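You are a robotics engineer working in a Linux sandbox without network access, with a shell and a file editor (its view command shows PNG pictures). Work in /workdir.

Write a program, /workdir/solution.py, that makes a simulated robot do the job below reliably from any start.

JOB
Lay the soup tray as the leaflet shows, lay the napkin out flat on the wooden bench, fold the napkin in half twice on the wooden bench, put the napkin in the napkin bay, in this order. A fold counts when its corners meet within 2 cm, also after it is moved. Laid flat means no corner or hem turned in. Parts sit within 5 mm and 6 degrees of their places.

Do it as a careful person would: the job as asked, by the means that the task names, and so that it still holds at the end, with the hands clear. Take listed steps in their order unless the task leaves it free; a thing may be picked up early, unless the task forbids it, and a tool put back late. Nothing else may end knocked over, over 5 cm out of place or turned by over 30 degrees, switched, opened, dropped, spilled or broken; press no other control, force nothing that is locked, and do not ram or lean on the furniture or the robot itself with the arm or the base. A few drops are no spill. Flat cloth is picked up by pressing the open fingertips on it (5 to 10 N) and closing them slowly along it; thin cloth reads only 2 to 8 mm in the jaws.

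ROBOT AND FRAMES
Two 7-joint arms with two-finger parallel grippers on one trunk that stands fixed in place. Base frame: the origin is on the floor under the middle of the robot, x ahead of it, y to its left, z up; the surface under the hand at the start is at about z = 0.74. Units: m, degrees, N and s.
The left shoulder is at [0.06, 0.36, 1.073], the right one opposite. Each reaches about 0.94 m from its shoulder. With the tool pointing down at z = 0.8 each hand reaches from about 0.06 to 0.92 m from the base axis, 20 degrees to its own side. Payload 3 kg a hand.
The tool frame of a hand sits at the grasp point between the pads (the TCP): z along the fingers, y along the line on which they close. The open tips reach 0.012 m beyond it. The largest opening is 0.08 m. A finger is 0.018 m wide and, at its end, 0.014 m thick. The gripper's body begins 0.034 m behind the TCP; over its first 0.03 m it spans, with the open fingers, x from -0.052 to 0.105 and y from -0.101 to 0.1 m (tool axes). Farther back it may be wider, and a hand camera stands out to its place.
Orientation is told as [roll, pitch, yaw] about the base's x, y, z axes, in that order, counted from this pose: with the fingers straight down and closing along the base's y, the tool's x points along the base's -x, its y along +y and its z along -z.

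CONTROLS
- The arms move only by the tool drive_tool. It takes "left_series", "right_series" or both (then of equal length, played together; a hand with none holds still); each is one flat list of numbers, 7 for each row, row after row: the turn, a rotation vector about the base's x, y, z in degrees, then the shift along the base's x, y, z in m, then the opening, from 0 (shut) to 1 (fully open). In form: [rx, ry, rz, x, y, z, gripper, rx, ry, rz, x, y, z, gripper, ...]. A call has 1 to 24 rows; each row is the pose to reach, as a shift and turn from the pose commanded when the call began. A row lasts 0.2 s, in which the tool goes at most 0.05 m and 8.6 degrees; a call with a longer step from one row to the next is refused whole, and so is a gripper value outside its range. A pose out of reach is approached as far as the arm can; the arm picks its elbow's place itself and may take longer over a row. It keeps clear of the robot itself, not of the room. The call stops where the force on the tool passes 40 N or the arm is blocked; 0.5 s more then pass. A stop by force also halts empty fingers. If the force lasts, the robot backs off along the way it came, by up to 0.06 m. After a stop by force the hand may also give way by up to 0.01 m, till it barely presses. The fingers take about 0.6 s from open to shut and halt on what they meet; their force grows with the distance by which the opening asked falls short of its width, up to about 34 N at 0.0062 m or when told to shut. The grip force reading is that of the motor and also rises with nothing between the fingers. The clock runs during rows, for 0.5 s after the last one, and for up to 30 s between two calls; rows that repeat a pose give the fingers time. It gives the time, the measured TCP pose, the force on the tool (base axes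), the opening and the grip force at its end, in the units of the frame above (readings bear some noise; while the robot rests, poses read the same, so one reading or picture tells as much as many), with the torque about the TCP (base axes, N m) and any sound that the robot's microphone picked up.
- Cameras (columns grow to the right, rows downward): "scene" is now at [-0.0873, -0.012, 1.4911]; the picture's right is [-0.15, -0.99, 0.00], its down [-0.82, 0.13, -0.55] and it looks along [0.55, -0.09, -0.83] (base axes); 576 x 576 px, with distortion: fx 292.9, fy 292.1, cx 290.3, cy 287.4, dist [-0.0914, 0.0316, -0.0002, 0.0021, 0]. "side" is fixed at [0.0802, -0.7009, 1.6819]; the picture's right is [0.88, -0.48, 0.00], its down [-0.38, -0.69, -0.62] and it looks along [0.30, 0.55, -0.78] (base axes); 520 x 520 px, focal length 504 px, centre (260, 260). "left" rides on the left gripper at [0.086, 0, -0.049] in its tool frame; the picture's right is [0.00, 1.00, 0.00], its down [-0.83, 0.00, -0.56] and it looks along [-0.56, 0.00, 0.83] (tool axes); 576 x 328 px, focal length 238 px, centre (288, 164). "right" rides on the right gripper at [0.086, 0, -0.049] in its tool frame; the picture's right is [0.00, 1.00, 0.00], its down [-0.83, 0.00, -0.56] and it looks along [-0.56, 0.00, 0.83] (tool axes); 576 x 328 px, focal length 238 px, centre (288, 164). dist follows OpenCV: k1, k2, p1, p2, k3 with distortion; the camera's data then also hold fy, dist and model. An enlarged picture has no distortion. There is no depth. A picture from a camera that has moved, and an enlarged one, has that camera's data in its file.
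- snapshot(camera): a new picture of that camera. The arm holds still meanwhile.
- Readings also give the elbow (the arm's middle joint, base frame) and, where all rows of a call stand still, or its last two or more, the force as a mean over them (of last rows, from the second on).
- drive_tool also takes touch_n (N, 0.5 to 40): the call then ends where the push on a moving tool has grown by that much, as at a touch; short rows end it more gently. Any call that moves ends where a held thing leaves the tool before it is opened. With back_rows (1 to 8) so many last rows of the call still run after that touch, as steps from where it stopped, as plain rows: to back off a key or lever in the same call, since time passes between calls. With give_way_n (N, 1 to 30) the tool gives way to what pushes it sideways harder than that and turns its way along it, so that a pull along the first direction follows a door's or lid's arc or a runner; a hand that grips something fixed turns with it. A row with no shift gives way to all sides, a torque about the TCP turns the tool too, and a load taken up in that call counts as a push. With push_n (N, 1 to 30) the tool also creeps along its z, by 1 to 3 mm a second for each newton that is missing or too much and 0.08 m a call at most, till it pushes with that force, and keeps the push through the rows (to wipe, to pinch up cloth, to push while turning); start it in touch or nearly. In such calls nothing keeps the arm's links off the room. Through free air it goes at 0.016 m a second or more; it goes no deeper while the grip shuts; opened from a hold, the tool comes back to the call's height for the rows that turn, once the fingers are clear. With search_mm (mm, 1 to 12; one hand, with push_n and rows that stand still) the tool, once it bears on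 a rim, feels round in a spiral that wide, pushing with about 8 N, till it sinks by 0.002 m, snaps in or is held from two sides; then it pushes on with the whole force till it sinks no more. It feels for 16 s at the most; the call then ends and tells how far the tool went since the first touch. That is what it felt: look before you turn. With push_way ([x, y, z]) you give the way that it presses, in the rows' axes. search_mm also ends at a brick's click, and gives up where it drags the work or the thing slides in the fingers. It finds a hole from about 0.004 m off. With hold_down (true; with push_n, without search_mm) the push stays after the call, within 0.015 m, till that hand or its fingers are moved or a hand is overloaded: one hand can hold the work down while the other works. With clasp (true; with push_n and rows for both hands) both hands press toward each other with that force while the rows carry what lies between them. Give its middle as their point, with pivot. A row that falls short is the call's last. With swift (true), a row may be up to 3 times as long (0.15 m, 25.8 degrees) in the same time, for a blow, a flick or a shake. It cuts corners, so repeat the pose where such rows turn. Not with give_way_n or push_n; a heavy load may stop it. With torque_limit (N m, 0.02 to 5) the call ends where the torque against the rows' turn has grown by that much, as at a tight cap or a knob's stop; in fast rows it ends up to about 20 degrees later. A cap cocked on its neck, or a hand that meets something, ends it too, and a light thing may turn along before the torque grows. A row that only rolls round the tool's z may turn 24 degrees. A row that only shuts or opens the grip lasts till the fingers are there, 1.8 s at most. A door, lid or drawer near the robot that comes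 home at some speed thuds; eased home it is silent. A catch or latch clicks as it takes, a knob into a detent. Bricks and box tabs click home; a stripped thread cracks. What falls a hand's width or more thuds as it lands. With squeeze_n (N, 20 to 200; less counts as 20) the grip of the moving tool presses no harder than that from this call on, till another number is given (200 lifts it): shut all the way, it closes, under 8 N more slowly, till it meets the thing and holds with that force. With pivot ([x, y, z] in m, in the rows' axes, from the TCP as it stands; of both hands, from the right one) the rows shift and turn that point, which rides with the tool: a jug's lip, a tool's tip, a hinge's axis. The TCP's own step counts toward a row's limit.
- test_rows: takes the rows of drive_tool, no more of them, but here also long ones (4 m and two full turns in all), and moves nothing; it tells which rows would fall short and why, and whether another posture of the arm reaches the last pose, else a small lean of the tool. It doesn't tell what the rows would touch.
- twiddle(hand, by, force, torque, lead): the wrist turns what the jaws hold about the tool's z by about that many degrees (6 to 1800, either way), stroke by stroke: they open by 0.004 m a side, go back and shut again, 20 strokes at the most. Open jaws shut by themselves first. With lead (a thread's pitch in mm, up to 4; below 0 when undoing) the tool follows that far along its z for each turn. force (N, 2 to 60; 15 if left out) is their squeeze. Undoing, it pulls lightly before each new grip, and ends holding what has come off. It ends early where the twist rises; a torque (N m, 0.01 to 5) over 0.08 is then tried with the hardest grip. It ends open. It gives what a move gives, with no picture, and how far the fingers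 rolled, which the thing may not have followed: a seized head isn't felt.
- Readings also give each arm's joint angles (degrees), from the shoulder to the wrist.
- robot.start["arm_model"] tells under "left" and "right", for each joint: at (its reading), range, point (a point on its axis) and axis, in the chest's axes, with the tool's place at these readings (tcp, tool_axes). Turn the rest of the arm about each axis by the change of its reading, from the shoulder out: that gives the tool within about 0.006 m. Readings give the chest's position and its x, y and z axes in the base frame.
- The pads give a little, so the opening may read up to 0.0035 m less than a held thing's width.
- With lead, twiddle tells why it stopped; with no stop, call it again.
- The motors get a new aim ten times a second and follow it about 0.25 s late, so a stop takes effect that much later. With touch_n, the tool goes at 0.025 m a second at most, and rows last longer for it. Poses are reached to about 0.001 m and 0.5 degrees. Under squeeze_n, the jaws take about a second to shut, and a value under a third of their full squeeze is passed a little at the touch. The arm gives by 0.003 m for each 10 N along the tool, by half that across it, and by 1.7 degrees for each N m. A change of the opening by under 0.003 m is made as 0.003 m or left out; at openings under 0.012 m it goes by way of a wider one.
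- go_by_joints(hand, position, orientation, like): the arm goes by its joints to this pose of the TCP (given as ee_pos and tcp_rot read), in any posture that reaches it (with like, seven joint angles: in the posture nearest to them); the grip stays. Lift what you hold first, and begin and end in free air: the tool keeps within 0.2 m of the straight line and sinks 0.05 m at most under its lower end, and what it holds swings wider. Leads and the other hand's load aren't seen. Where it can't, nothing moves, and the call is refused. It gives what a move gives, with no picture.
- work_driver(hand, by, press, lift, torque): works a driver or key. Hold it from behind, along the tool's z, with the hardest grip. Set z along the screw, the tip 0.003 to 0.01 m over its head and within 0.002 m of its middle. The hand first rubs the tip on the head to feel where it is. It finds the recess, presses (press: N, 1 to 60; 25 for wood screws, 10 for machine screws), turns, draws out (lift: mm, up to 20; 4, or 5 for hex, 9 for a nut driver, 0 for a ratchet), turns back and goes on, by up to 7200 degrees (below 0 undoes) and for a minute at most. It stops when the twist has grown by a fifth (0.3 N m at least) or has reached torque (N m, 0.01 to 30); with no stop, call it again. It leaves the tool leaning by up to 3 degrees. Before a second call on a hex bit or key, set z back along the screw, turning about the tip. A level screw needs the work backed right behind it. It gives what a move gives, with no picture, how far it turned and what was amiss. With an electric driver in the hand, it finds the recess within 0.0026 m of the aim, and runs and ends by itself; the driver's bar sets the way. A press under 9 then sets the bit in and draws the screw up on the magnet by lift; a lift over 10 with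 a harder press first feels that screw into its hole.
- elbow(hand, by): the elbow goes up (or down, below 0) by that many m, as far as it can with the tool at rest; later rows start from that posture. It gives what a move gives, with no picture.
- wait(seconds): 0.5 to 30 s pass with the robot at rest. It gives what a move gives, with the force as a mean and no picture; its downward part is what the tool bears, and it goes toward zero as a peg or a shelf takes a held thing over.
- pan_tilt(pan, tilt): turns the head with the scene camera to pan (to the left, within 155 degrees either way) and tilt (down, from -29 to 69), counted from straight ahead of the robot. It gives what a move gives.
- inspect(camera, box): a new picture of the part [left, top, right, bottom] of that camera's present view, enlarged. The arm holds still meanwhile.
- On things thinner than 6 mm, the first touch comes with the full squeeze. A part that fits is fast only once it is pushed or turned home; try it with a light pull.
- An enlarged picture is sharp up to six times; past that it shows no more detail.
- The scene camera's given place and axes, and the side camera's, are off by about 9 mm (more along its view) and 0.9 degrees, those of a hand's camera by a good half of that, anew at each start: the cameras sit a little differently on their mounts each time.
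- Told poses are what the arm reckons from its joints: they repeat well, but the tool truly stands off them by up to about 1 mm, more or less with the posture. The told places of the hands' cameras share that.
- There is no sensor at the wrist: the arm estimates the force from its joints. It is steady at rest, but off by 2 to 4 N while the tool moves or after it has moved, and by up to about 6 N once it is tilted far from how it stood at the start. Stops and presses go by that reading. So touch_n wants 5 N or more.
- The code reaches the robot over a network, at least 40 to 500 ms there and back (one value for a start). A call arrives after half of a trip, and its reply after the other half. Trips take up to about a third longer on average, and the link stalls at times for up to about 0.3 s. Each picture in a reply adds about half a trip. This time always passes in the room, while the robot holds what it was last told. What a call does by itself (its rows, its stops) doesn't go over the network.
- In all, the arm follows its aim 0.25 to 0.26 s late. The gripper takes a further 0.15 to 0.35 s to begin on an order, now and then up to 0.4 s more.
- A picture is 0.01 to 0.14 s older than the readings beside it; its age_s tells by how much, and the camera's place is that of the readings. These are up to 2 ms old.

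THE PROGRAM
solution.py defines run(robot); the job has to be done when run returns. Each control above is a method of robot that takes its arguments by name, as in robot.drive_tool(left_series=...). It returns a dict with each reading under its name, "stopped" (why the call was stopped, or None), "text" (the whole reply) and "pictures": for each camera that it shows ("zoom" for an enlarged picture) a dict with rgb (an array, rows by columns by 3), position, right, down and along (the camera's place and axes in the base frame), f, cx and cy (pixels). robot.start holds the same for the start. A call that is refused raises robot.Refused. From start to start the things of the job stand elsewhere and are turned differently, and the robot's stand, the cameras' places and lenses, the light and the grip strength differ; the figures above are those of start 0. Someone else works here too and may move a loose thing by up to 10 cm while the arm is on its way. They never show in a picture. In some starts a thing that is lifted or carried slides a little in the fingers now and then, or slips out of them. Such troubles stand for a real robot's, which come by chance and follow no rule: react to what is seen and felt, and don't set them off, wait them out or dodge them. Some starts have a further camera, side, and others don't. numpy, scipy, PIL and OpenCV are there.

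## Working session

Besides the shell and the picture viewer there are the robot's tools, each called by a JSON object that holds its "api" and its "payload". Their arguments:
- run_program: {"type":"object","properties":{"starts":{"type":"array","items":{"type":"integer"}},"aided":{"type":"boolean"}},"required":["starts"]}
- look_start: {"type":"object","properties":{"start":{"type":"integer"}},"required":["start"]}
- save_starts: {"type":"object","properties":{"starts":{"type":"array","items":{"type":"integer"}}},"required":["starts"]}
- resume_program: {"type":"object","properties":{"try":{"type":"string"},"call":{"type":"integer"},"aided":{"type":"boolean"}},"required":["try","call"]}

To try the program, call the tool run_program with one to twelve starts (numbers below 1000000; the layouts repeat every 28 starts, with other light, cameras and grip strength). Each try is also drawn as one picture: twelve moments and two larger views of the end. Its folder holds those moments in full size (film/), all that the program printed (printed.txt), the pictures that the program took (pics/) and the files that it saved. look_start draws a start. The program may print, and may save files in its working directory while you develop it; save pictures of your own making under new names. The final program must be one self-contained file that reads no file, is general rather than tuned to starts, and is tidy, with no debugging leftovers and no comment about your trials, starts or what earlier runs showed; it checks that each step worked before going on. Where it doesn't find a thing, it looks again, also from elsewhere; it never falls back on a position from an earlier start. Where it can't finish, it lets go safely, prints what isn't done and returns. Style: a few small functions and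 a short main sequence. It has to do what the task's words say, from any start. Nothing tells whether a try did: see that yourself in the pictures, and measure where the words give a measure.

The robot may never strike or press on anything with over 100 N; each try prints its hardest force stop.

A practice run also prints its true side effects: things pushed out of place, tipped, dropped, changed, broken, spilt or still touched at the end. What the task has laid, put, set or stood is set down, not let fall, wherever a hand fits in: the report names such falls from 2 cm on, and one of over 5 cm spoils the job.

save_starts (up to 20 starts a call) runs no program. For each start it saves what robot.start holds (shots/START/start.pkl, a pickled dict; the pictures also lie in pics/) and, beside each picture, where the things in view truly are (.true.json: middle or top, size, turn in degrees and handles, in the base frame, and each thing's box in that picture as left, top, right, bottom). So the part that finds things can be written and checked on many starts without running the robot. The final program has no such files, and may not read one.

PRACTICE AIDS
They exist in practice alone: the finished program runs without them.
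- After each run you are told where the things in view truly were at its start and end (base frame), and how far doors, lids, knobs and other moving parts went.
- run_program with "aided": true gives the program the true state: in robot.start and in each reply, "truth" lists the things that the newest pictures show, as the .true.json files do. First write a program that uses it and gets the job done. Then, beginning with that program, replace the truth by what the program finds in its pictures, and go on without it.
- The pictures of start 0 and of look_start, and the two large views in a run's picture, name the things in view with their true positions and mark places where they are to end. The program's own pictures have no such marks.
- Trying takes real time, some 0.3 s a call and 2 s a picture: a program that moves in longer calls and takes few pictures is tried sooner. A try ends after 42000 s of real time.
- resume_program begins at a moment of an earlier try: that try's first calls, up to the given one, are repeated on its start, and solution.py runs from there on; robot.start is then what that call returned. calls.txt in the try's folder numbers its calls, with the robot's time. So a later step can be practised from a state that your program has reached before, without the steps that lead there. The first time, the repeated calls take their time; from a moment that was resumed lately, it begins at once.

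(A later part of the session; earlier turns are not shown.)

```bash
cd /workdir; cat part/60_laying* part/90_main*
```

```text
# ---------------------------------------------------------------- laying the tray

# The width of what the pads hold of each piece, and where they may hold it: how high above the foot, how far off the axis.
WIDTHS = {"coaster": 0.058, "stand": 0.007, "bowl": 0.007, "lid": 0.026, "dish": 0.051, "shaker": 0.034, "tumbler": 0.055}
HOLDS = {"coaster": [(0.0135, 0), (0.016, 0)], "stand": [(0.021, 0.0415), (0.021, -0.0415)], "bowl": [(0.053, 0.048), (0.053, -0.048)],
         "lid": [(0.036, 0)], "dish": [(0.028, 0)], "shaker": [(0.030, 0), (0.020, 0)], "tumbler": [(0.055, 0), (0.040, 0)]}
BOWL_WALL_SLOPE = 5
# The leaflet's steps: the piece, the ring that it goes in or over, and the height of its foot above the tray's floor.
LAYING = [("coaster", "coaster", 0), ("stand", "stand", 0), ("bowl", "stand", 0.0045), ("lid", "stand", 0.0605),
          ("dish", "dish 1", 0), ("dish", "dish 2", 0), ("dish", "dish 3", 0), ("shaker", "shaker", 0), ("tumbler", "coaster", 0.010)]


def place_of(bench, step):
    """The piece as it is to stand: over its ring, drawn a little towards what it stands on."""
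    kind, ring, height = step
    middle = on_tray(bench.tray, RINGS[ring])
    below = [p.middle[:2] for p in bench.pieces if p.kind != kind and p.lowest() < FLOOR + height and distance(p.middle, middle) < 0.005]
    return Piece(kind, at(np.mean([middle] + below[-1:], axis=0), FLOOR + height + SHAPES[kind].height / 2))


def is_in_place(piece, place):
    return piece.kind == place.kind and np.linalg.norm(piece.middle - place.middle) < 0.004 and piece.tilt() < 4.5


def grip_pose(piece, hold, lean, spin):
    """The tool's pose with its pads on the piece, turned by spin round its axis and by lean round the closing line."""
    height, offset = hold
    level = piece.axes @ tool(spin)
    rotation = level @ turn([1, 0, 0], np.sign(offset) * BOWL_WALL_SLOPE * (piece.kind == "bowl")) @ turn([0, 1, 0], lean)
    return piece.level(height) + offset * level[:, 1] - 0.005 * rotation[:, 2], rotation


def best_spin(relief, piece, hold, lean, play):
    """The cost, pose and opening of the best way round to hold the piece like this."""
    best = (np.inf, None, None)
    for spin in range(0, 360, 6):
        position, rotation = grip_pose(piece, hold, lean, spin)
        slope, steep = abs(angle(rotation[:, 1], UP) - 90), angle(rotation[:, 2], -UP)
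        if slope < 20 and steep < 52:
            effort = max(strain("right", position + height * UP, rotation) for height in (0, 0.02))
            for gap in play:
                opening = min(WIDTHS[piece.kind] + gap, FULLY_OPEN)
                cost = relief.crowding(hand_points(opening) @ rotation.T + position) + (play[0] - gap) / 0.008
                cost += 2 * effort ** 2 + 20 * (effort > 1) + slope / 8 + (steep / 30) ** 2
                cost += abs(np.subtract(*yaw_and_lean("right", position, rotation)[:2])) / 300
                best = min(best, (cost, (position, rotation), opening), key=lambda option: option[0])
    return best


def plan_move(bench, piece, places, leans):
    """The cheapest way to take the piece to one of these (cost, place): cost, grip, opening, place and last pose."""
    relief, holds, best = bench.relief(without=piece), HOLDS[piece.kind], (40,)
    grips = [(*best_spin(relief, piece, hold, lean, (0.018, 0.010)), hold, lean) for hold in holds for lean in leans]
    for cost, grip, opening, hold, lean in sorted(grips, key=lambda option: option[0]):
        cost += hold[0] != holds[0][0]
        for extra, place in places:
            if cost + extra < best[0]:
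                more, pose, _ = best_spin(relief, place, hold, lean, (0.009,))
                best = min(best, (cost + extra + more, grip, opening, place, pose), key=lambda plan: plan[0])
    return best


def spare_places(bench, piece):
    """Free places, each with its cost, where the piece can be stood up, stood up all but a little, or laid down anew."""
    relief, places = bench.relief(without=piece), []
    for spot in [*bench.vacated, at(on_tray(bench.tray, BAY), FLOOR)]:
        axes = [(0, UP)] + [(tip / 6, turn(at(towards(a), 0), tip) @ UP) for tip in (8, 16) for a in range(0, 360, 45)]
        axes += [(13, turn(UP, a) @ piece.axis) for a in range(0, 360, 45) if distance(piece.middle, spot) > 0.05]
        for cost, axis in axes:
            place = Piece(piece.kind, spot, axis)
            place = Piece(piece.kind, spot + (spot[2] - place.lowest()) * UP, axis)
            if relief.rise(place.skin() + 0.005 * UP)[2] < 0:
                places.append((cost, place))
    return sorted(places, key=lambda option: option[0])


def choose_move(bench, piece, place):
    plan = plan_move(bench, piece, [(0, place)], range(-36, 37, 6) if piece.tilt() > 30 else (0, -12, 12, -24, 24))
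    if plan[0] > 12:
        plan = min(plan, plan_move(bench, piece, spare_places(bench, piece), range(-132, 133, 12)), key=lambda plan: plan[0])
    note("plan", piece.kind, plan[0], plan[1:] and (plan[1][0], yaw_and_lean("right", *plan[1]), plan[2], plan[3].middle, plan[3].tilt(), yaw_and_lean("right", *plan[4])))  # DEV
    if plan[0] > 24:
        raise Unfinished(f"there is no room to take hold of the {piece.kind}")
    return plan[1:]


def close_view(bench, piece, rotation):
    """Look at the piece from close by, with the hand turned as for the grip."""
    yaw = yaw_and_lean("right", piece.middle, rotation)[0]
    span = 0.13 + piece.shape.radius
    poses = [viewpoint(piece.middle, span, yaw, slant) for slant in (25, 15, 35, 5, 45)]
    relief = bench.relief()
    pose = min(poses, key=lambda pose: max(stretch("right", *pose), 0.75) + relief.crowding(hand_points(FULLY_OPEN) @ pose[1].T + pose[0]))
    lift = max(0, relief.rise(hand_points(FULLY_OPEN) @ pose[1].T + pose[0])[-1] + 0.016)
    bench.travel("right", pose[0] + lift * UP, pose[1], FULLY_OPEN)
    return bench.arms.look("right")


def descend(arms, hand, position, rotation, beyond=0.0):
    """Go gently down to this pose, or till something is touched. Returns how far above it the tool stopped."""
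    arms.go({hand: (position - beyond * UP, rotation)}, step=0.002 if beyond else 0.005, touch_n=7)
    return arms.pose(hand)[0][2] - position[2]


def has_hold(arms, kind):
    return abs(arms.width("right") - WIDTHS[kind] + 0.001) < min(0.006, 0.6 * WIDTHS[kind]) and arms.state["right_grip_force"] > 5


def let_go(arms, opening):
    """Open the fingers and draw them up clear of the piece."""
    position, rotation = arms.pose("right")
    arms.go({"right": (position, rotation, opening)}, rows=2, hold=2)
    arms.go({"right": (position + 0.025 * unit(UP - (UP @ rotation[:, 1]) * rotation[:, 1]), rotation)}, step=0.015)


def pick(bench, piece, grip, opening):
    """Take hold of the piece, and tell whether that worked."""
    arms, (position, rotation) = bench.arms, grip
    way_in = unit(UP - (UP @ rotation[:, 1]) * rotation[:, 1])
    depth = (piece.skin() @ way_in).max() - position @ way_in + 0.02
    bench.travel("right", *eased("right", position + (depth + 0.015) * way_in, rotation), opening)
    arms.go({"right": (position + 0.02 * way_in, rotation, opening)}, step=0.02, touch_n=8)
    if not arms.is_at("right", position + 0.02 * way_in, rotation) or descend(arms, "right", position, rotation) > 0.005:
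        let_go(arms, opening)
        return False
    held = piece.within(position + rotation @ ((arms.pose("right")[0] - position) @ rotation * [1, 0, 1]), rotation)
    arms.go({"right": (None, None, WIDTHS[piece.kind] + 0.004)})
    arms.shut(["right"])
    note("gripped", piece.kind, arms.width("right"), arms.state["right_grip_force"])  # DEV
    if not has_hold(arms, piece.kind):
        let_go(arms, opening)
        return False
    bench.pieces.remove(piece)
    bench.held = held
    if piece.kind == "lid" and piece.tilt() < 1 and not bench.is_on_tray(piece.middle):
        bench.vacated.append(piece.level(0))
    return True


def pose_for(held, place, rotation):
    """The tool's pose, turned about like this, that has the held piece in this place."""
    rotation = swing(rotation @ held.axis, place.axis) @ rotation
    return place.middle - rotation @ held.middle, rotation


def put(bench, place, rotation):
    """Carry the held piece to its place, by the tray as seen on arrival, and set it down.

    Returns the piece as it should stand now, or None if it was lost, and whether it went all the way down.
    """
    arms, held, goes_on_tray = bench.arms, bench.held, bench.is_on_tray(place.middle)
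    for _ in range(3):
        position, rotation = pose_for(held, place, rotation)
        bench.travel("right", *eased("right", position + 0.06 * UP, rotation))
        before = bench.tray
        if goes_on_tray and has_hold(arms, held.kind):
            bench.follow_tray("right", bench.look("right"))
            place = moved_with(place, before, bench.tray)
        if not has_hold(arms, held.kind):
            bench.held = None
            return None, False
        if distance(before, bench.tray) < 0.01:
            break
    position, rotation = pose_for(held, place, rotation)
    arms.go({"right": (position + 0.025 * UP, rotation)}, step=0.02, hold=1, touch_n=8)
    short = descend(arms, "right", position, rotation, 0.004) if has_hold(arms, held.kind) else np.inf
    note("set down", held.kind, short, arms.pose("right")[0] - position)  # DEV
    bench.held, lost = None, not has_hold(arms, held.kind)
    let_go(arms, min(WIDTHS[held.kind] + 0.009, FULLY_OPEN))
    if 1 < place.tilt() < 30:
        return Piece(place.kind, at(place.level(0), place.lowest() + place.shape.height / 2)), False
    return place, abs(short) < 0.0025 and place.tilt() < 1 and not lost


def move_piece(bench, piece, place):
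    """One try at taking the piece to its place. Afterwards the bench knows where it is."""
    grip, *_ = choose_move(bench, piece, place)
    piece = bench.refresh(piece, close_view(bench, piece, grip[1]))
    if not piece:
        return
    grip, opening, target, (_, rotation) = choose_move(bench, piece, place)
    if not pick(bench, piece, grip, opening):
        return bench.measure(piece)
    placed, seated = put(bench, target, rotation)
    if not placed:
        return bench.find_pieces((bench.arms.pose("right")[0] + piece.middle) / 2)
    bench.pieces.append(placed)
    seen = seated and bench.seen_again(placed, close_view(bench, placed, rotation))
    if seen and distance(seen.middle, placed.middle) < 0.003:
        bench.pieces[-1] = seen
    else:
        bench.measure(placed)


def lay_piece(bench, step):
    """One step of the leaflet, tried till the piece is seen in its place."""
    def nearest():
        earlier = [place_of(bench, other) for other in LAYING[:LAYING.index(step)] if other[0] == step[0]]
        loose = [p for p in bench.pieces if p.kind == step[0] and all(distance(p.middle, q.middle) > 0.015 for q in earlier)]
        return min(loose, key=lambda piece: distance(piece.middle, place_of(bench, step).middle))

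    for tries in itertools.count():
        if is_in_place(nearest(), place_of(bench, step)):
            return
        if tries == 10:
            raise Unfinished(f"the {step[0]} could not be put in its place")
        bench.check_pieces(bench.view("right", nearest().middle, 0.33, 20, 5), [p for p in bench.pieces if not bench.is_on_tray(p.middle)])
        move_piece(bench, nearest(), place_of(bench, step))


def check_tray(bench):
    """Look over the laid tray, and lay again what no longer stands in its place."""
    view = bench.view("right", bench.tray, 0.36, heading(at(bench.tray, 0) - SHOULDER["right"]), 10)
    bench.follow_tray("right", view)
    for piece in [piece for piece in bench.pieces if piece.kind in ("lid", "dish", "shaker", "tumbler")]:
        seen = bench.seen_again(piece, view)
        if piece in bench.pieces and not (seen and distance(seen.middle, piece.middle) < 0.004):
            bench.measure(piece)
    for step in LAYING:
        lay_piece(bench, step)


def lay_tray(bench):
    for step in LAYING:
        lay_piece(bench, step)
    check_tray(bench)


# ---------------------------------------------------------------- the job

def look_round(bench):
    """Find the tray with each hand's camera, the bench's edges, the leaflet and the tableware."""
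    bench.rest("right")
    bench.find_tray("left")
    bench.find_edges()
    bench.rest("left")
    bench.find_tray("right")
    bench.find_leaflet()
    bench.find_pieces(WARE)


def stand_clear(bench):
    """Set down whatever is still held and take both hands away."""
    arms = bench.arms
    if bench.held:
        descend(arms, "right", at(arms.pose("right")[0], BENCH + 0.012), arms.pose("right")[1])
        let_go(arms, min(WIDTHS[bench.held.kind] + 0.009, FULLY_OPEN))
        bench.held = None
    for step in (withdraw, lambda bench: bench.rest("right"), lambda bench: bench.rest("left")):
        with contextlib.suppress(Unfinished):
            step(bench)


def run(robot):
    bench = Bench(Arms(robot))
    steps = [(look_round, "find the things"), (lay_tray, "lay the tray"),
             (serve_napkin, "lay the napkin flat, fold it twice and put it in its bay"), (check_tray, "check the tray once more")]
    try:
        while steps:
            steps[0][0](bench)
            note_step(bench, steps[0][1])  # DEV
            steps.pop(0)
    except (Unfinished, robot.Refused) as trouble:
        print(f"Stopped, because {trouble}. Not done:", "; ".join(name for _, name in steps))
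    stand_clear(bench)
```

```bash
cd /workdir; cat part/85_folding* part/70_napkin*
```

```text
# ---------------------------------------------------------------- folding the napkin

# A folded napkin is taken by its faces where it juts out over the bench's left edge, ASIDE from its corners.
JUT, ASIDE = 0.023, 0.063
# The way of the fold from hanging free to lying: how far it is from its end, how high, and how far the hands lean.
DRAPE = [(0.215, 0.165, 38), (0.195, 0.137, 38), (0.15, 0.124, 38), (0.11, 0.095, 38), (0.07, 0.06, 38), (0.04, 0.035, 38), (0, 0.035, 38)]


def drape(end):
    return [end.poses(PLEAT + FOOT - back, z, tilt) for back, z, tilt in DRAPE]


def plan_fold(bench, corners, last):
    """The middle line by which the flat napkin is best taken, rather the one that halves the hem held last, and where it is to end."""
    def cost(end):
        middle = end.middle - SIDE / 4 * towards(end.way)
        is_clear = is_free(bench, relief, on_tray([*middle, end.way], box((-0.09, -0.155, 0), (0.085, 0.155, 0), 0.03)), 0.008)
        sliding, way = effort(relief, {"left": fingertips(middle + 0.08 * towards(end.line), 0.014, tool(0))}), drape(end)
        leaning = max(abs(rotation[2, 0]) for poses in way for _, rotation in poses.values())
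        return (max(awkwardness(relief, poses) for poses in way) + crossing(end, PLEAT + FOOT) / 2 + sliding + 20 * leaning
                + abs(end.line - 90) / 4 + 8 * (bench.left - middle[1]) + 100 * (not is_clear))

    relief, holds = bench.relief(), creases(corners)
    hold = min(holds, key=lambda hold: hold_effort(relief, hold) + (6 * (towards(hold.line) @ towards(last.line)) ** 2 if last else 0))
    ends = [Hold((x, bench.left - y), line, side, hold.half) for x in np.arange(0.51, 0.68, 0.02) for y in np.arange(0.17, 0.33, 0.03)
            for line in (70, 80, 90) for side in (-1, 1)]
    end = min(ends, key=cost)
    note("fold 1", str(hold), hold_effort(relief, hold), str(end), cost(end), "last", str(last))  # DEV
    return next(other for other in holds if other.side == end.side and abs(other.line - hold.line) < 1), end


def fold_once(bench, sheet, last):
    """Lift the flat napkin by its middle line and lay it down with both halves together.

    Returns the strip and the way that its open edge faces.
    """
    arms, (hold, end) = bench.arms, plan_fold(bench, sheet.corners(90), last)
    hover(bench, hold.astride(0.045), GAPE)
    hold = take(arms, hold, np.zeros(2))
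    end = hold.to(end.middle, end.line)
    carry(arms, hold, end, PLEAT + FOOT - DRAPE[0][0], *DRAPE[0][1:])
    stopped = arms.go(*drape(end)[1:], step=0.02, hold=1)
    note_cloth(arms, "draped")  # DEV
    require(not stopped and holding(arms) == list(HANDS), "the napkin could not be laid down folded")
    let_slip(bench, {hand: position - 0.03 * rotation[:, 2] for hand, (position, rotation) in drape(end)[-1].items()})
    strip = look_at_napkin(bench, end.middle - SIDE / 4 * towards(end.way), 0.3)
    note("strip", sides_of(strip.corners(end.line)), strip.share)  # DEV
    note_fold(1)  # DEV
    is_even = np.all(abs(sides_of(strip.corners(end.line)) - [SIDE, SIDE / 2, SIDE, SIDE / 2]) < 0.014)
    require(is_even and strip.is_smooth(), "the first fold is not even")
    return strip, end.way + 180


def slide(bench, start, end, spin):
    """Press the open left fingertips on the napkin and draw it along, turning it by spin."""
    arms = bench.arms
    hover(bench, {"left": fingertips(start, 0.014, tool(-spin / 2))}, 0.05)
    press(arms, ["left"])
    z = arms.pose("left")[0][2]
    arms.go({"left": (at(end, z), tool(spin / 2))}, rows=int(max(distance(start, end) / 0.012, abs(spin) / 4)) + 1, hold=2, push_n=7)
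    withdraw(bench)


def bring_to_edge(bench, sheet, way):
    """Slide the napkin till its side that faces way juts out. Returns its corners, those of that side first and as if level."""
    corners = sheet.corners(way + 90)
    lengths = sides_of(corners)[[3, 1], None]
    nearest, farthest = np.interp(bench.left, (0.54, 0.69), (0.53, 0.44)), np.interp(bench.left, (0.59, 0.69), (0.6, 0.48))
    for _ in range(6):
        along = unit((corners[:2] - corners[:1:-1]).sum(0))
        corners[:2] = corners[:1:-1] + lengths * along
        front, spin = corners[:2].mean(0), (270 - heading(along)) % 360 - 180
        note("edge", front[1] - bench.left, spin, corners)  # DEV
        if abs(front[1] - bench.left - JUT) < 0.004 and abs(spin) < 7 and front[0] < farthest + 0.02:
            return corners
        start = front - 0.07 * along
        end = np.array([np.clip(start[0], nearest, farthest), bench.left + JUT - 0.07])
        slide(bench, start, end, spin)
        corners = look_at_napkin(bench, end + [0, 0.07 - lengths.mean() / 2], 0.2 + lengths.mean() / 2.3).corners(180)
    raise Unfinished("the napkin could not be brought to the bench's edge")


def take_by_faces(bench, corners, side, aside):
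    """Grip the drooping side from below and above, near its far (side 1) or near corner. Returns where the fingertips are."""
    arms, along = bench.arms, unit((corners[:2] - corners[:1:-1]).sum(0))
    way, xy = heading(along), corners[int(side < 0)] + side * aside * unit(corners[1] - corners[0])
    xy += along * (bench.left + 0.0025 - xy[1]) / along[1]

    def jaws(out, z, opening):
        return {"left": (*fingertips(xy + (out - opening / 4) * along, z + 0.433 * opening, tool(way - 90), way, 60), opening)}

    bench.travel("left", *jaws(0.08, 0.07, 0.07)["left"])
    stopped = (arms.go(jaws(0.06, -0.028, 0.07), jaws(0.003, -0.028, 0.07), step=0.03, hold=1)
               or arms.go(jaws(0.001, -0.002, 0.04), jaws(0, 0, 0.008), rows=4))
    if not stopped:
        arms.shut(["left"])
    note_snap(arms, "face", None, ["left"])  # DEV
    if stopped or holding(arms) != ["left"] or arms.width("left") > 0.0045:
        arms.go({"left": (None, None, 0.07)}, rows=3, hold=1)
        arms.go({"left": (arms.pose("left")[0] + at(0.06 * along, 0),)}, jaws(0.08, 0.07, 0.07), step=0.02)
        raise Unfinished("the fingers missed the napkin or crumpled it")
    return xy


def let_slip(bench, away):
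    """Open the fingers wide under the napkin's edge and draw each hand away to its position."""
    bench.arms.go({hand: (None, None, GAPE) for hand in away}, rows=4, hold=2)
    note_cloth(bench.arms, "open")  # DEV
    bench.arms.go({hand: (position,) for hand, position in away.items()}, step=0.012, hold=1)
    withdraw(bench)


def fold_again(bench, strip, side):
    """Take the strip's left end by its faces and roll it over onto its right end."""
    arms, corners = bench.arms, bring_to_edge(bench, strip, 90)
    start, back = take_by_faces(bench, corners, side, ASIDE), unit((corners[:1:-1] - corners[:2]).sum(0))
    way, end = heading(back), 2 * (corners.mean(0) - start) @ back - 0.005
    arc = [fingertips(start + run * back, z, tool(way + 90), way, tilt) for run, z, tilt in (
        (0.01, 0.02, -56), (0.04, 0.04, -25), (0.09, 0.045, -10), (0.14, 0.04, -5), (end - 0.04, 0.03, 0), (end - 0.01, 0.02, 5),
        (end, 0.018, 15), (end, 0.022, 25))]
    note("arc", bench.relief().crowding(hand_points(GAPE) @ arc[-1][1].T + arc[-1][0]))  # DEV
    stopped = arms.go(*({"left": pose} for pose in arc), step=0.02, hold=1)
    note_snap(arms, "turned", None, ["left"])  # DEV
    require(not stopped and holding(arms) == ["left"], "the napkin could not be turned over")
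    let_slip(bench, {"left": arc[-1][0] - 0.03 * arc[-1][1][:, 2]})
    quarter = look_at_napkin(bench, corners.mean(0) + SIDE / 4 * back, 0.26)
    note("quarter", sides_of(quarter.corners(90)), quarter.share)  # DEV
    note_fold(2)  # DEV
    require(np.all(abs(sides_of(quarter.corners(90)) - SIDE / 2) < 0.012) and quarter.is_smooth(), "the second fold is not even")
    return quarter


def plan_bay(bench, hang, aside):
    """The poses that lay the napkin into the bay, same side up, and leave it; it hangs so far below the fingers, so far to one side."""
    def poses(way, tilt):
        end = on_tray(bench.tray, BAY) + (hang - SIDE / 4 - 0.01) * towards(way) + 0.75 * aside * towards(way - 90)
        steps = [(-hang - 0.008, 0.27), (-hang - 0.008, hang + 0.02), (-hang, hang - 0.002), (-hang / 2 + 0.012, hang / 2 + 0.022),
                 (0, 0.025 + max(tilt, 0) / 2000), (0.045, 0.055)]
        return [fingertips(end + run * towards(way), z + FLOOR - BENCH, tool(way - 90), way, tilt) for run, z in steps]

    def cost(option):
        way = poses(*option)
        strained = max(strain("left", *pose) for pose in way[1:])
        crowding = max(relief.crowding(hand_points(GAPE) @ rotation.T + position) for position, rotation in way[2:])
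        return crowding + 1.5 * strained ** 2 + 40 * max(strained - 0.9, 0) + (40 - option[1]) / 5

    relief = bench.relief()
    options = list(itertools.product(bench.tray[2] + np.arange(0, 360, 90), (40, 33, 26, 18, 10, 0, -12)))
    note("bay", min(options, key=cost), min(map(cost, options)))  # DEV
    return poses(*min(options, key=cost))


def put_in_bay(bench, quarter, side):
    """Take the folded napkin by its faces next to its corners, and lay it into the bay."""
    arms, corners = bench.arms, bring_to_edge(bench, quarter, 90 - 90 * side)
    bench.follow_tray("left", bench.view("left", bench.tray, 0.34, heading(at(bench.tray, 0) - SHOULDER["left"]), 10))
    start = take_by_faces(bench, corners, side, 0.045)
    way = heading((corners[:2] - corners[:1:-1]).sum(0))
    poses = plan_bay(bench, (start - corners[2:].mean(0)) @ towards(way), (start - corners.mean(0)) @ towards(way - 90))
    lift = [fingertips(start - back * towards(way), z, tool(way - 90), way, tilt) for back, z, tilt in ((0.005, 0.03, 50), (0.08, 0.12, 15), (0.12, 0.27, 0))]
    arms.go(*({"left": pose} for pose in lift), step=0.025)
    bench.travel("left", *eased("left", *poses[0]))
    note_cloth(arms, "over bay")  # DEV
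    stopped = arms.go({"left": poses[1]}, step=0.035, hold=3) or arms.go(*({"left": pose} for pose in poses[2:-1]), step=0.015, hold=1)
    note_snap(arms, "in bay", None, ["left"])  # DEV
    require(not stopped and holding(arms) == ["left"], "the napkin could not be carried")
    let_slip(bench, {"left": poses[-1][0]})


def check_bay(bench):
    """See that the napkin lies folded within its bay."""
    sheet = look_at_napkin(bench, on_tray(bench.tray, BAY), 0.26)
    corners, reach = sheet.corners(bench.tray[2]), abs(in_tray(bench.tray, sheet.outline) - BAY).max()
    note("laid", sides_of(corners), reach)  # DEV
    note_fold(3)  # DEV
    note_quarter(bench, corners)  # DEV
    is_square = 0.09 < sides_of(corners).min() and sides_of(corners).max() < 0.19
    require(reach < 0.11 and is_square and sheet.is_smooth(), "the napkin did not come to lie well in its bay")


def serve_napkin(bench):
    """Spread, fold and put away the napkin; whatever does not come out well is begun anew."""
    squares, near = survey(bench), (0.8, bench.left - 0.2)
    bench.travel("right", *STANDBY)
    for _ in range(6):
        sheet, last = spread(bench, squares, near)
        note_fold(0)  # DEV
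        try:
            strip, way = fold_once(bench, sheet, last)
            side = np.sign(towards(way)[0])
            bench.rest("right")
            put_in_bay(bench, fold_again(bench, strip, side), side)
            check_bay(bench)
            return bench.rest("left")
        except Unfinished as trouble:
            note("TROUBLE", trouble)  # DEV
            withdraw(bench)
            near = sheet.middle
    raise Unfinished("the napkin could not be folded evenly")


# ---------------------------------------------------------------- seeing the napkin

SIDE, PIXEL = 0.30, 0.001


def line_through(points):
    """The line that fits these points best, in homogeneous form."""
    dx, dy, x, y = cv2.fitLine(np.float32(points * 1000), cv2.DIST_HUBER, 2, 0.01, 0.01)[:, 0]
    return np.cross([x / 1000, y / 1000, 1], [dx, dy, 0])


class Sheet:
    """The napkin as seen from straight above. Its outline runs anticlockwise, in steps of 4 mm."""

    def __init__(self, view, middle, z):
        self.view, self.z, self.corner = view, z, np.asarray(middle[:2]) - 0.4
        tint, free = (ground(view, image, z, self.corner, (800, 800), PIXEL) for image in (view.tint, view.free))
        self.white = ramp(tint[..., 0], 0.8, 0.2).astype(np.float32)
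        red = cv2.morphologyEx(np.uint8((tint[..., 0] > 0.4) & (tint[..., 1] < 0.05)) & free, cv2.MORPH_OPEN, np.ones((3, 3)))
        cloth = (tint[..., 0] - 2 * tint[..., 1] > 0.36) & cv2.dilate(red, disc(0.014)) & free
        cloth = cv2.morphologyEx(cloth, cv2.MORPH_CLOSE, disc(0.014))
        rim = max(cv2.findContours(cloth, cv2.RETR_EXTERNAL, cv2.CHAIN_APPROX_NONE)[0], key=cv2.contourArea, default=np.zeros((1, 1, 2), int))
        self.mask = cv2.fillPoly(np.zeros_like(cloth), [rim], 1)
        self.share = self.mask.sum() * (PIXEL / SIDE) ** 2
        self.whole = not (cv2.dilate(self.mask, disc(0.008)) > free).any()
        rim = gaussian_filter1d(self.corner + PIXEL * rim[:, 0, ::-1], 2.5, axis=0, mode="wrap")
        run = np.r_[0, np.cumsum(np.linalg.norm(np.diff(rim, axis=0), axis=1))]
        self.outline = np.array([np.interp(np.arange(0, run[-1] + 1e-6, 0.004), run, rim[:, k]) for k in (0, 1)]).T
        self.inward = unit(np.roll(self.outline, -2, 0) - np.roll(self.outline, 2, 0))[:, ::-1] * [-1, 1]
        self.middle = (self.outline.min(0) + self.outline.max(0)) / 2

    def sample(self, image, xy):
        return map_coordinates(image, np.moveaxis((xy - self.corner) / PIXEL, -1, 0), order=1)

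    def enlarged(self, arms, xy, reach):
        """What lies within reach of this place, from an enlarged picture of the left camera, which has not moved since."""
        pixels = self.view.project(np.array([at(xy + reach * towards(a), self.z) for a in range(0, 360, 45)]))
        part = np.clip([pixels.min(0), pixels.max(0)], 0, self.view.free.shape[::-1])
        require(np.ptp(part, axis=0).min() > 20, "the napkin's corner is not to be seen")
        return Sheet(arms.look("left", [int(value) for value in part.ravel()]), xy, self.z)

    def bluntness(self, xy, out):
        """The tip that the corner about here, which points along out, would have if it were sharp, and how far it falls short of that."""
        points = self.corner + PIXEL * np.argwhere(self.mask)
        points = points[np.linalg.norm(points - xy, axis=1) < 0.06]
        require(len(points), "the napkin's corner is not to be seen")
        axes, reach = towards(heading(out) + np.array([-45, 45])).T, (points @ out).max()
        tip = (points[points @ out > reach - 0.01] @ axes.T).max(0) @ axes
        return tip, tip @ out - reach

    def hems(self):
        """How much each place of the outline is a hem: red at first, with a white line running along behind."""
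        depths = np.arange(0.008, 0.043, 0.002)
        inward = unit(gaussian_filter1d(self.inward, 2, axis=0, mode="wrap"))
        across = self.sample(self.white * self.mask, self.outline[:, None] + depths[:, None] * inward[:, None])
        across = uniform_filter1d(across, 10, axis=0, mode="wrap")
        return ramp(across[:, depths > 0.024].max(1) - across[:, depths < 0.021].max(1), 0.2, 0.5)

    def pattern(self):
        """At each place, the strength of the pattern's lines, and their bearing times four."""
        dx, dy = np.gradient(cv2.GaussianBlur(self.white, (0, 0), 2)) * cv2.erode(self.mask, disc(0.012))
        return np.hypot(dx, dy), 4 * np.arctan2(dy, dx)

    def grain(self):
        """How much each place of the outline runs along the lines of the pattern."""
        size, bearing = self.pattern()
        total, cos, sin = (self.sample(cv2.GaussianBlur(size * part, (0, 0), 12), self.outline + 0.02 * self.inward)
                           for part in (1, np.cos(bearing), np.sin(bearing)))
        bearing = 4 * np.arctan2(*gaussian_filter1d(self.inward, 3, axis=0, mode="wrap").T[::-1])
        return ramp((cos * np.cos(bearing) + sin * np.sin(bearing)) / (total + 1e-6), 0.1, 0.5)

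    def is_smooth(self):
        """Whether the pattern runs the same way all over, as it does not where a flap is turned back."""
        size, bearing = self.pattern()
        main = np.angle((size ** 2 * np.exp(1j * bearing)).sum())
        askew = cv2.GaussianBlur(np.float32(size ** 2 * (1 - np.cos(bearing - main)) / 2), (0, 0), 10)
        note("askew", askew.max() / (size[self.mask > 0] ** 2).mean())  # DEV
        return askew.max() < 0.34 * (size[self.mask > 0] ** 2).mean()

    def tips(self):
        """The square corners of the outline that look like the napkin's own: {place in the outline: point}."""
        outline, depths, tips = self.outline, np.arange(0.006, 0.058, 0.002), {}
        lines = [np.exp(-((depths - margin) / 0.005) ** 2) for margin in np.arange(0.024, 0.043, 0.003)]
        jut = ((np.roll(outline, 8, 0) / 2 + np.roll(outline, -8, 0) / 2 - outline) * self.inward).sum(1)
        for k in np.flatnonzero((jut > 0.012) & (jut == maximum_filter1d(jut, 11, mode="wrap"))):
            ahead, behind = (outline[(k + way * np.array([3, 7, 12])) % len(outline)] for way in (1, -1))
            a, b = unit(ahead[2] - ahead[0]), unit(behind[2] - behind[0])
            if 55 < angle(a, b) < 125:
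                point = ahead[1] + a * np.linalg.solve(np.c_[a, -b], behind[1] - ahead[1])[0]
                white = self.sample(self.white * self.mask, point + depths[:, None, None] * a + depths[:, None] * b)
                if max(np.corrcoef(white.ravel(), np.maximum.outer(p, q).ravel())[0, 1] for p in lines for q in lines) > 0.62:
                    tips[k] = point
        return tips

    def corner_near(self, xy, ways):
        """The corner about here between the edges that face these two ways, or None."""
        axes = towards(np.array(ways)).T
        near = (self.outline - xy) @ axes.T
        near = near[abs(near).max(1) < 0.08]
        tip = near[near.sum(1).argmax()] if len(near) else np.ones(2)
        return xy + near[np.linalg.norm(near - tip, axis=1) < 0.009].max(0) @ axes if abs(tip).max() < 0.05 else None

    def corners(self, line):
        """The corners of the quadrangle that fits the outline, anticlockwise; the first side runs about along line."""
        slope = -cv2.minAreaRect(np.float32(self.outline * [1000, -1000]))[2]
        slope += 90 * round((line - slope) / 90)
        lines = []
        for a in slope + np.arange(0, 360, 90):
            along, depth = (self.outline @ np.array([towards(a), towards(a + 90)]).T).T
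            along, depth = ramp(along, along.min(), along.max()), ramp(depth, depth.min(), depth.max())
            lines.append(line_through(self.outline[(abs(along - 0.5) < 0.36) & (depth < 0.4)]))
        crossings = np.cross(np.roll(lines, 1, axis=0), lines)
        return crossings[:, :2] / crossings[:, 2:]


def make_way(bench, xy):
    """Take the right hand well aside if the left one is to work at a place on its side."""
    if xy[1] < 0.08:
        bench.rest("right")


def look_at_napkin(bench, xy, span=0.42):
    """The napkin as the left camera shows it from above, sought from this place on."""
    for place in (xy, (0.75, bench.left - 0.2), (0.45, bench.left - 0.22), bench.tray, (0.8, bench.left - 0.25)):
        for _ in range(5):
            make_way(bench, place)
            yaw, slant = (30, 5) if place[1] < -0.05 else (0, np.clip((place[0] - 0.55) * 120, 0, 30))
            view = bench.view("left", place[:2] + 0.1 * span * towards(yaw), span, yaw, slant)
            sheet = Sheet(view.without(bench.pieces), place, FLOOR if bench.is_on_tray(place) else BENCH + 0.001)
            note_sheet(sheet)  # DEV
            if sheet.share < 0.06:
                break
            if sheet.whole and distance(sheet.middle, place) < 0.12:
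                return sheet
            place, span = sheet.middle + 0.5 * (not sheet.whole) * (sheet.middle - place[:2]), min(span + 0.03, 0.5)
        else:
            return sheet
    raise Unfinished("the napkin was not found")
```

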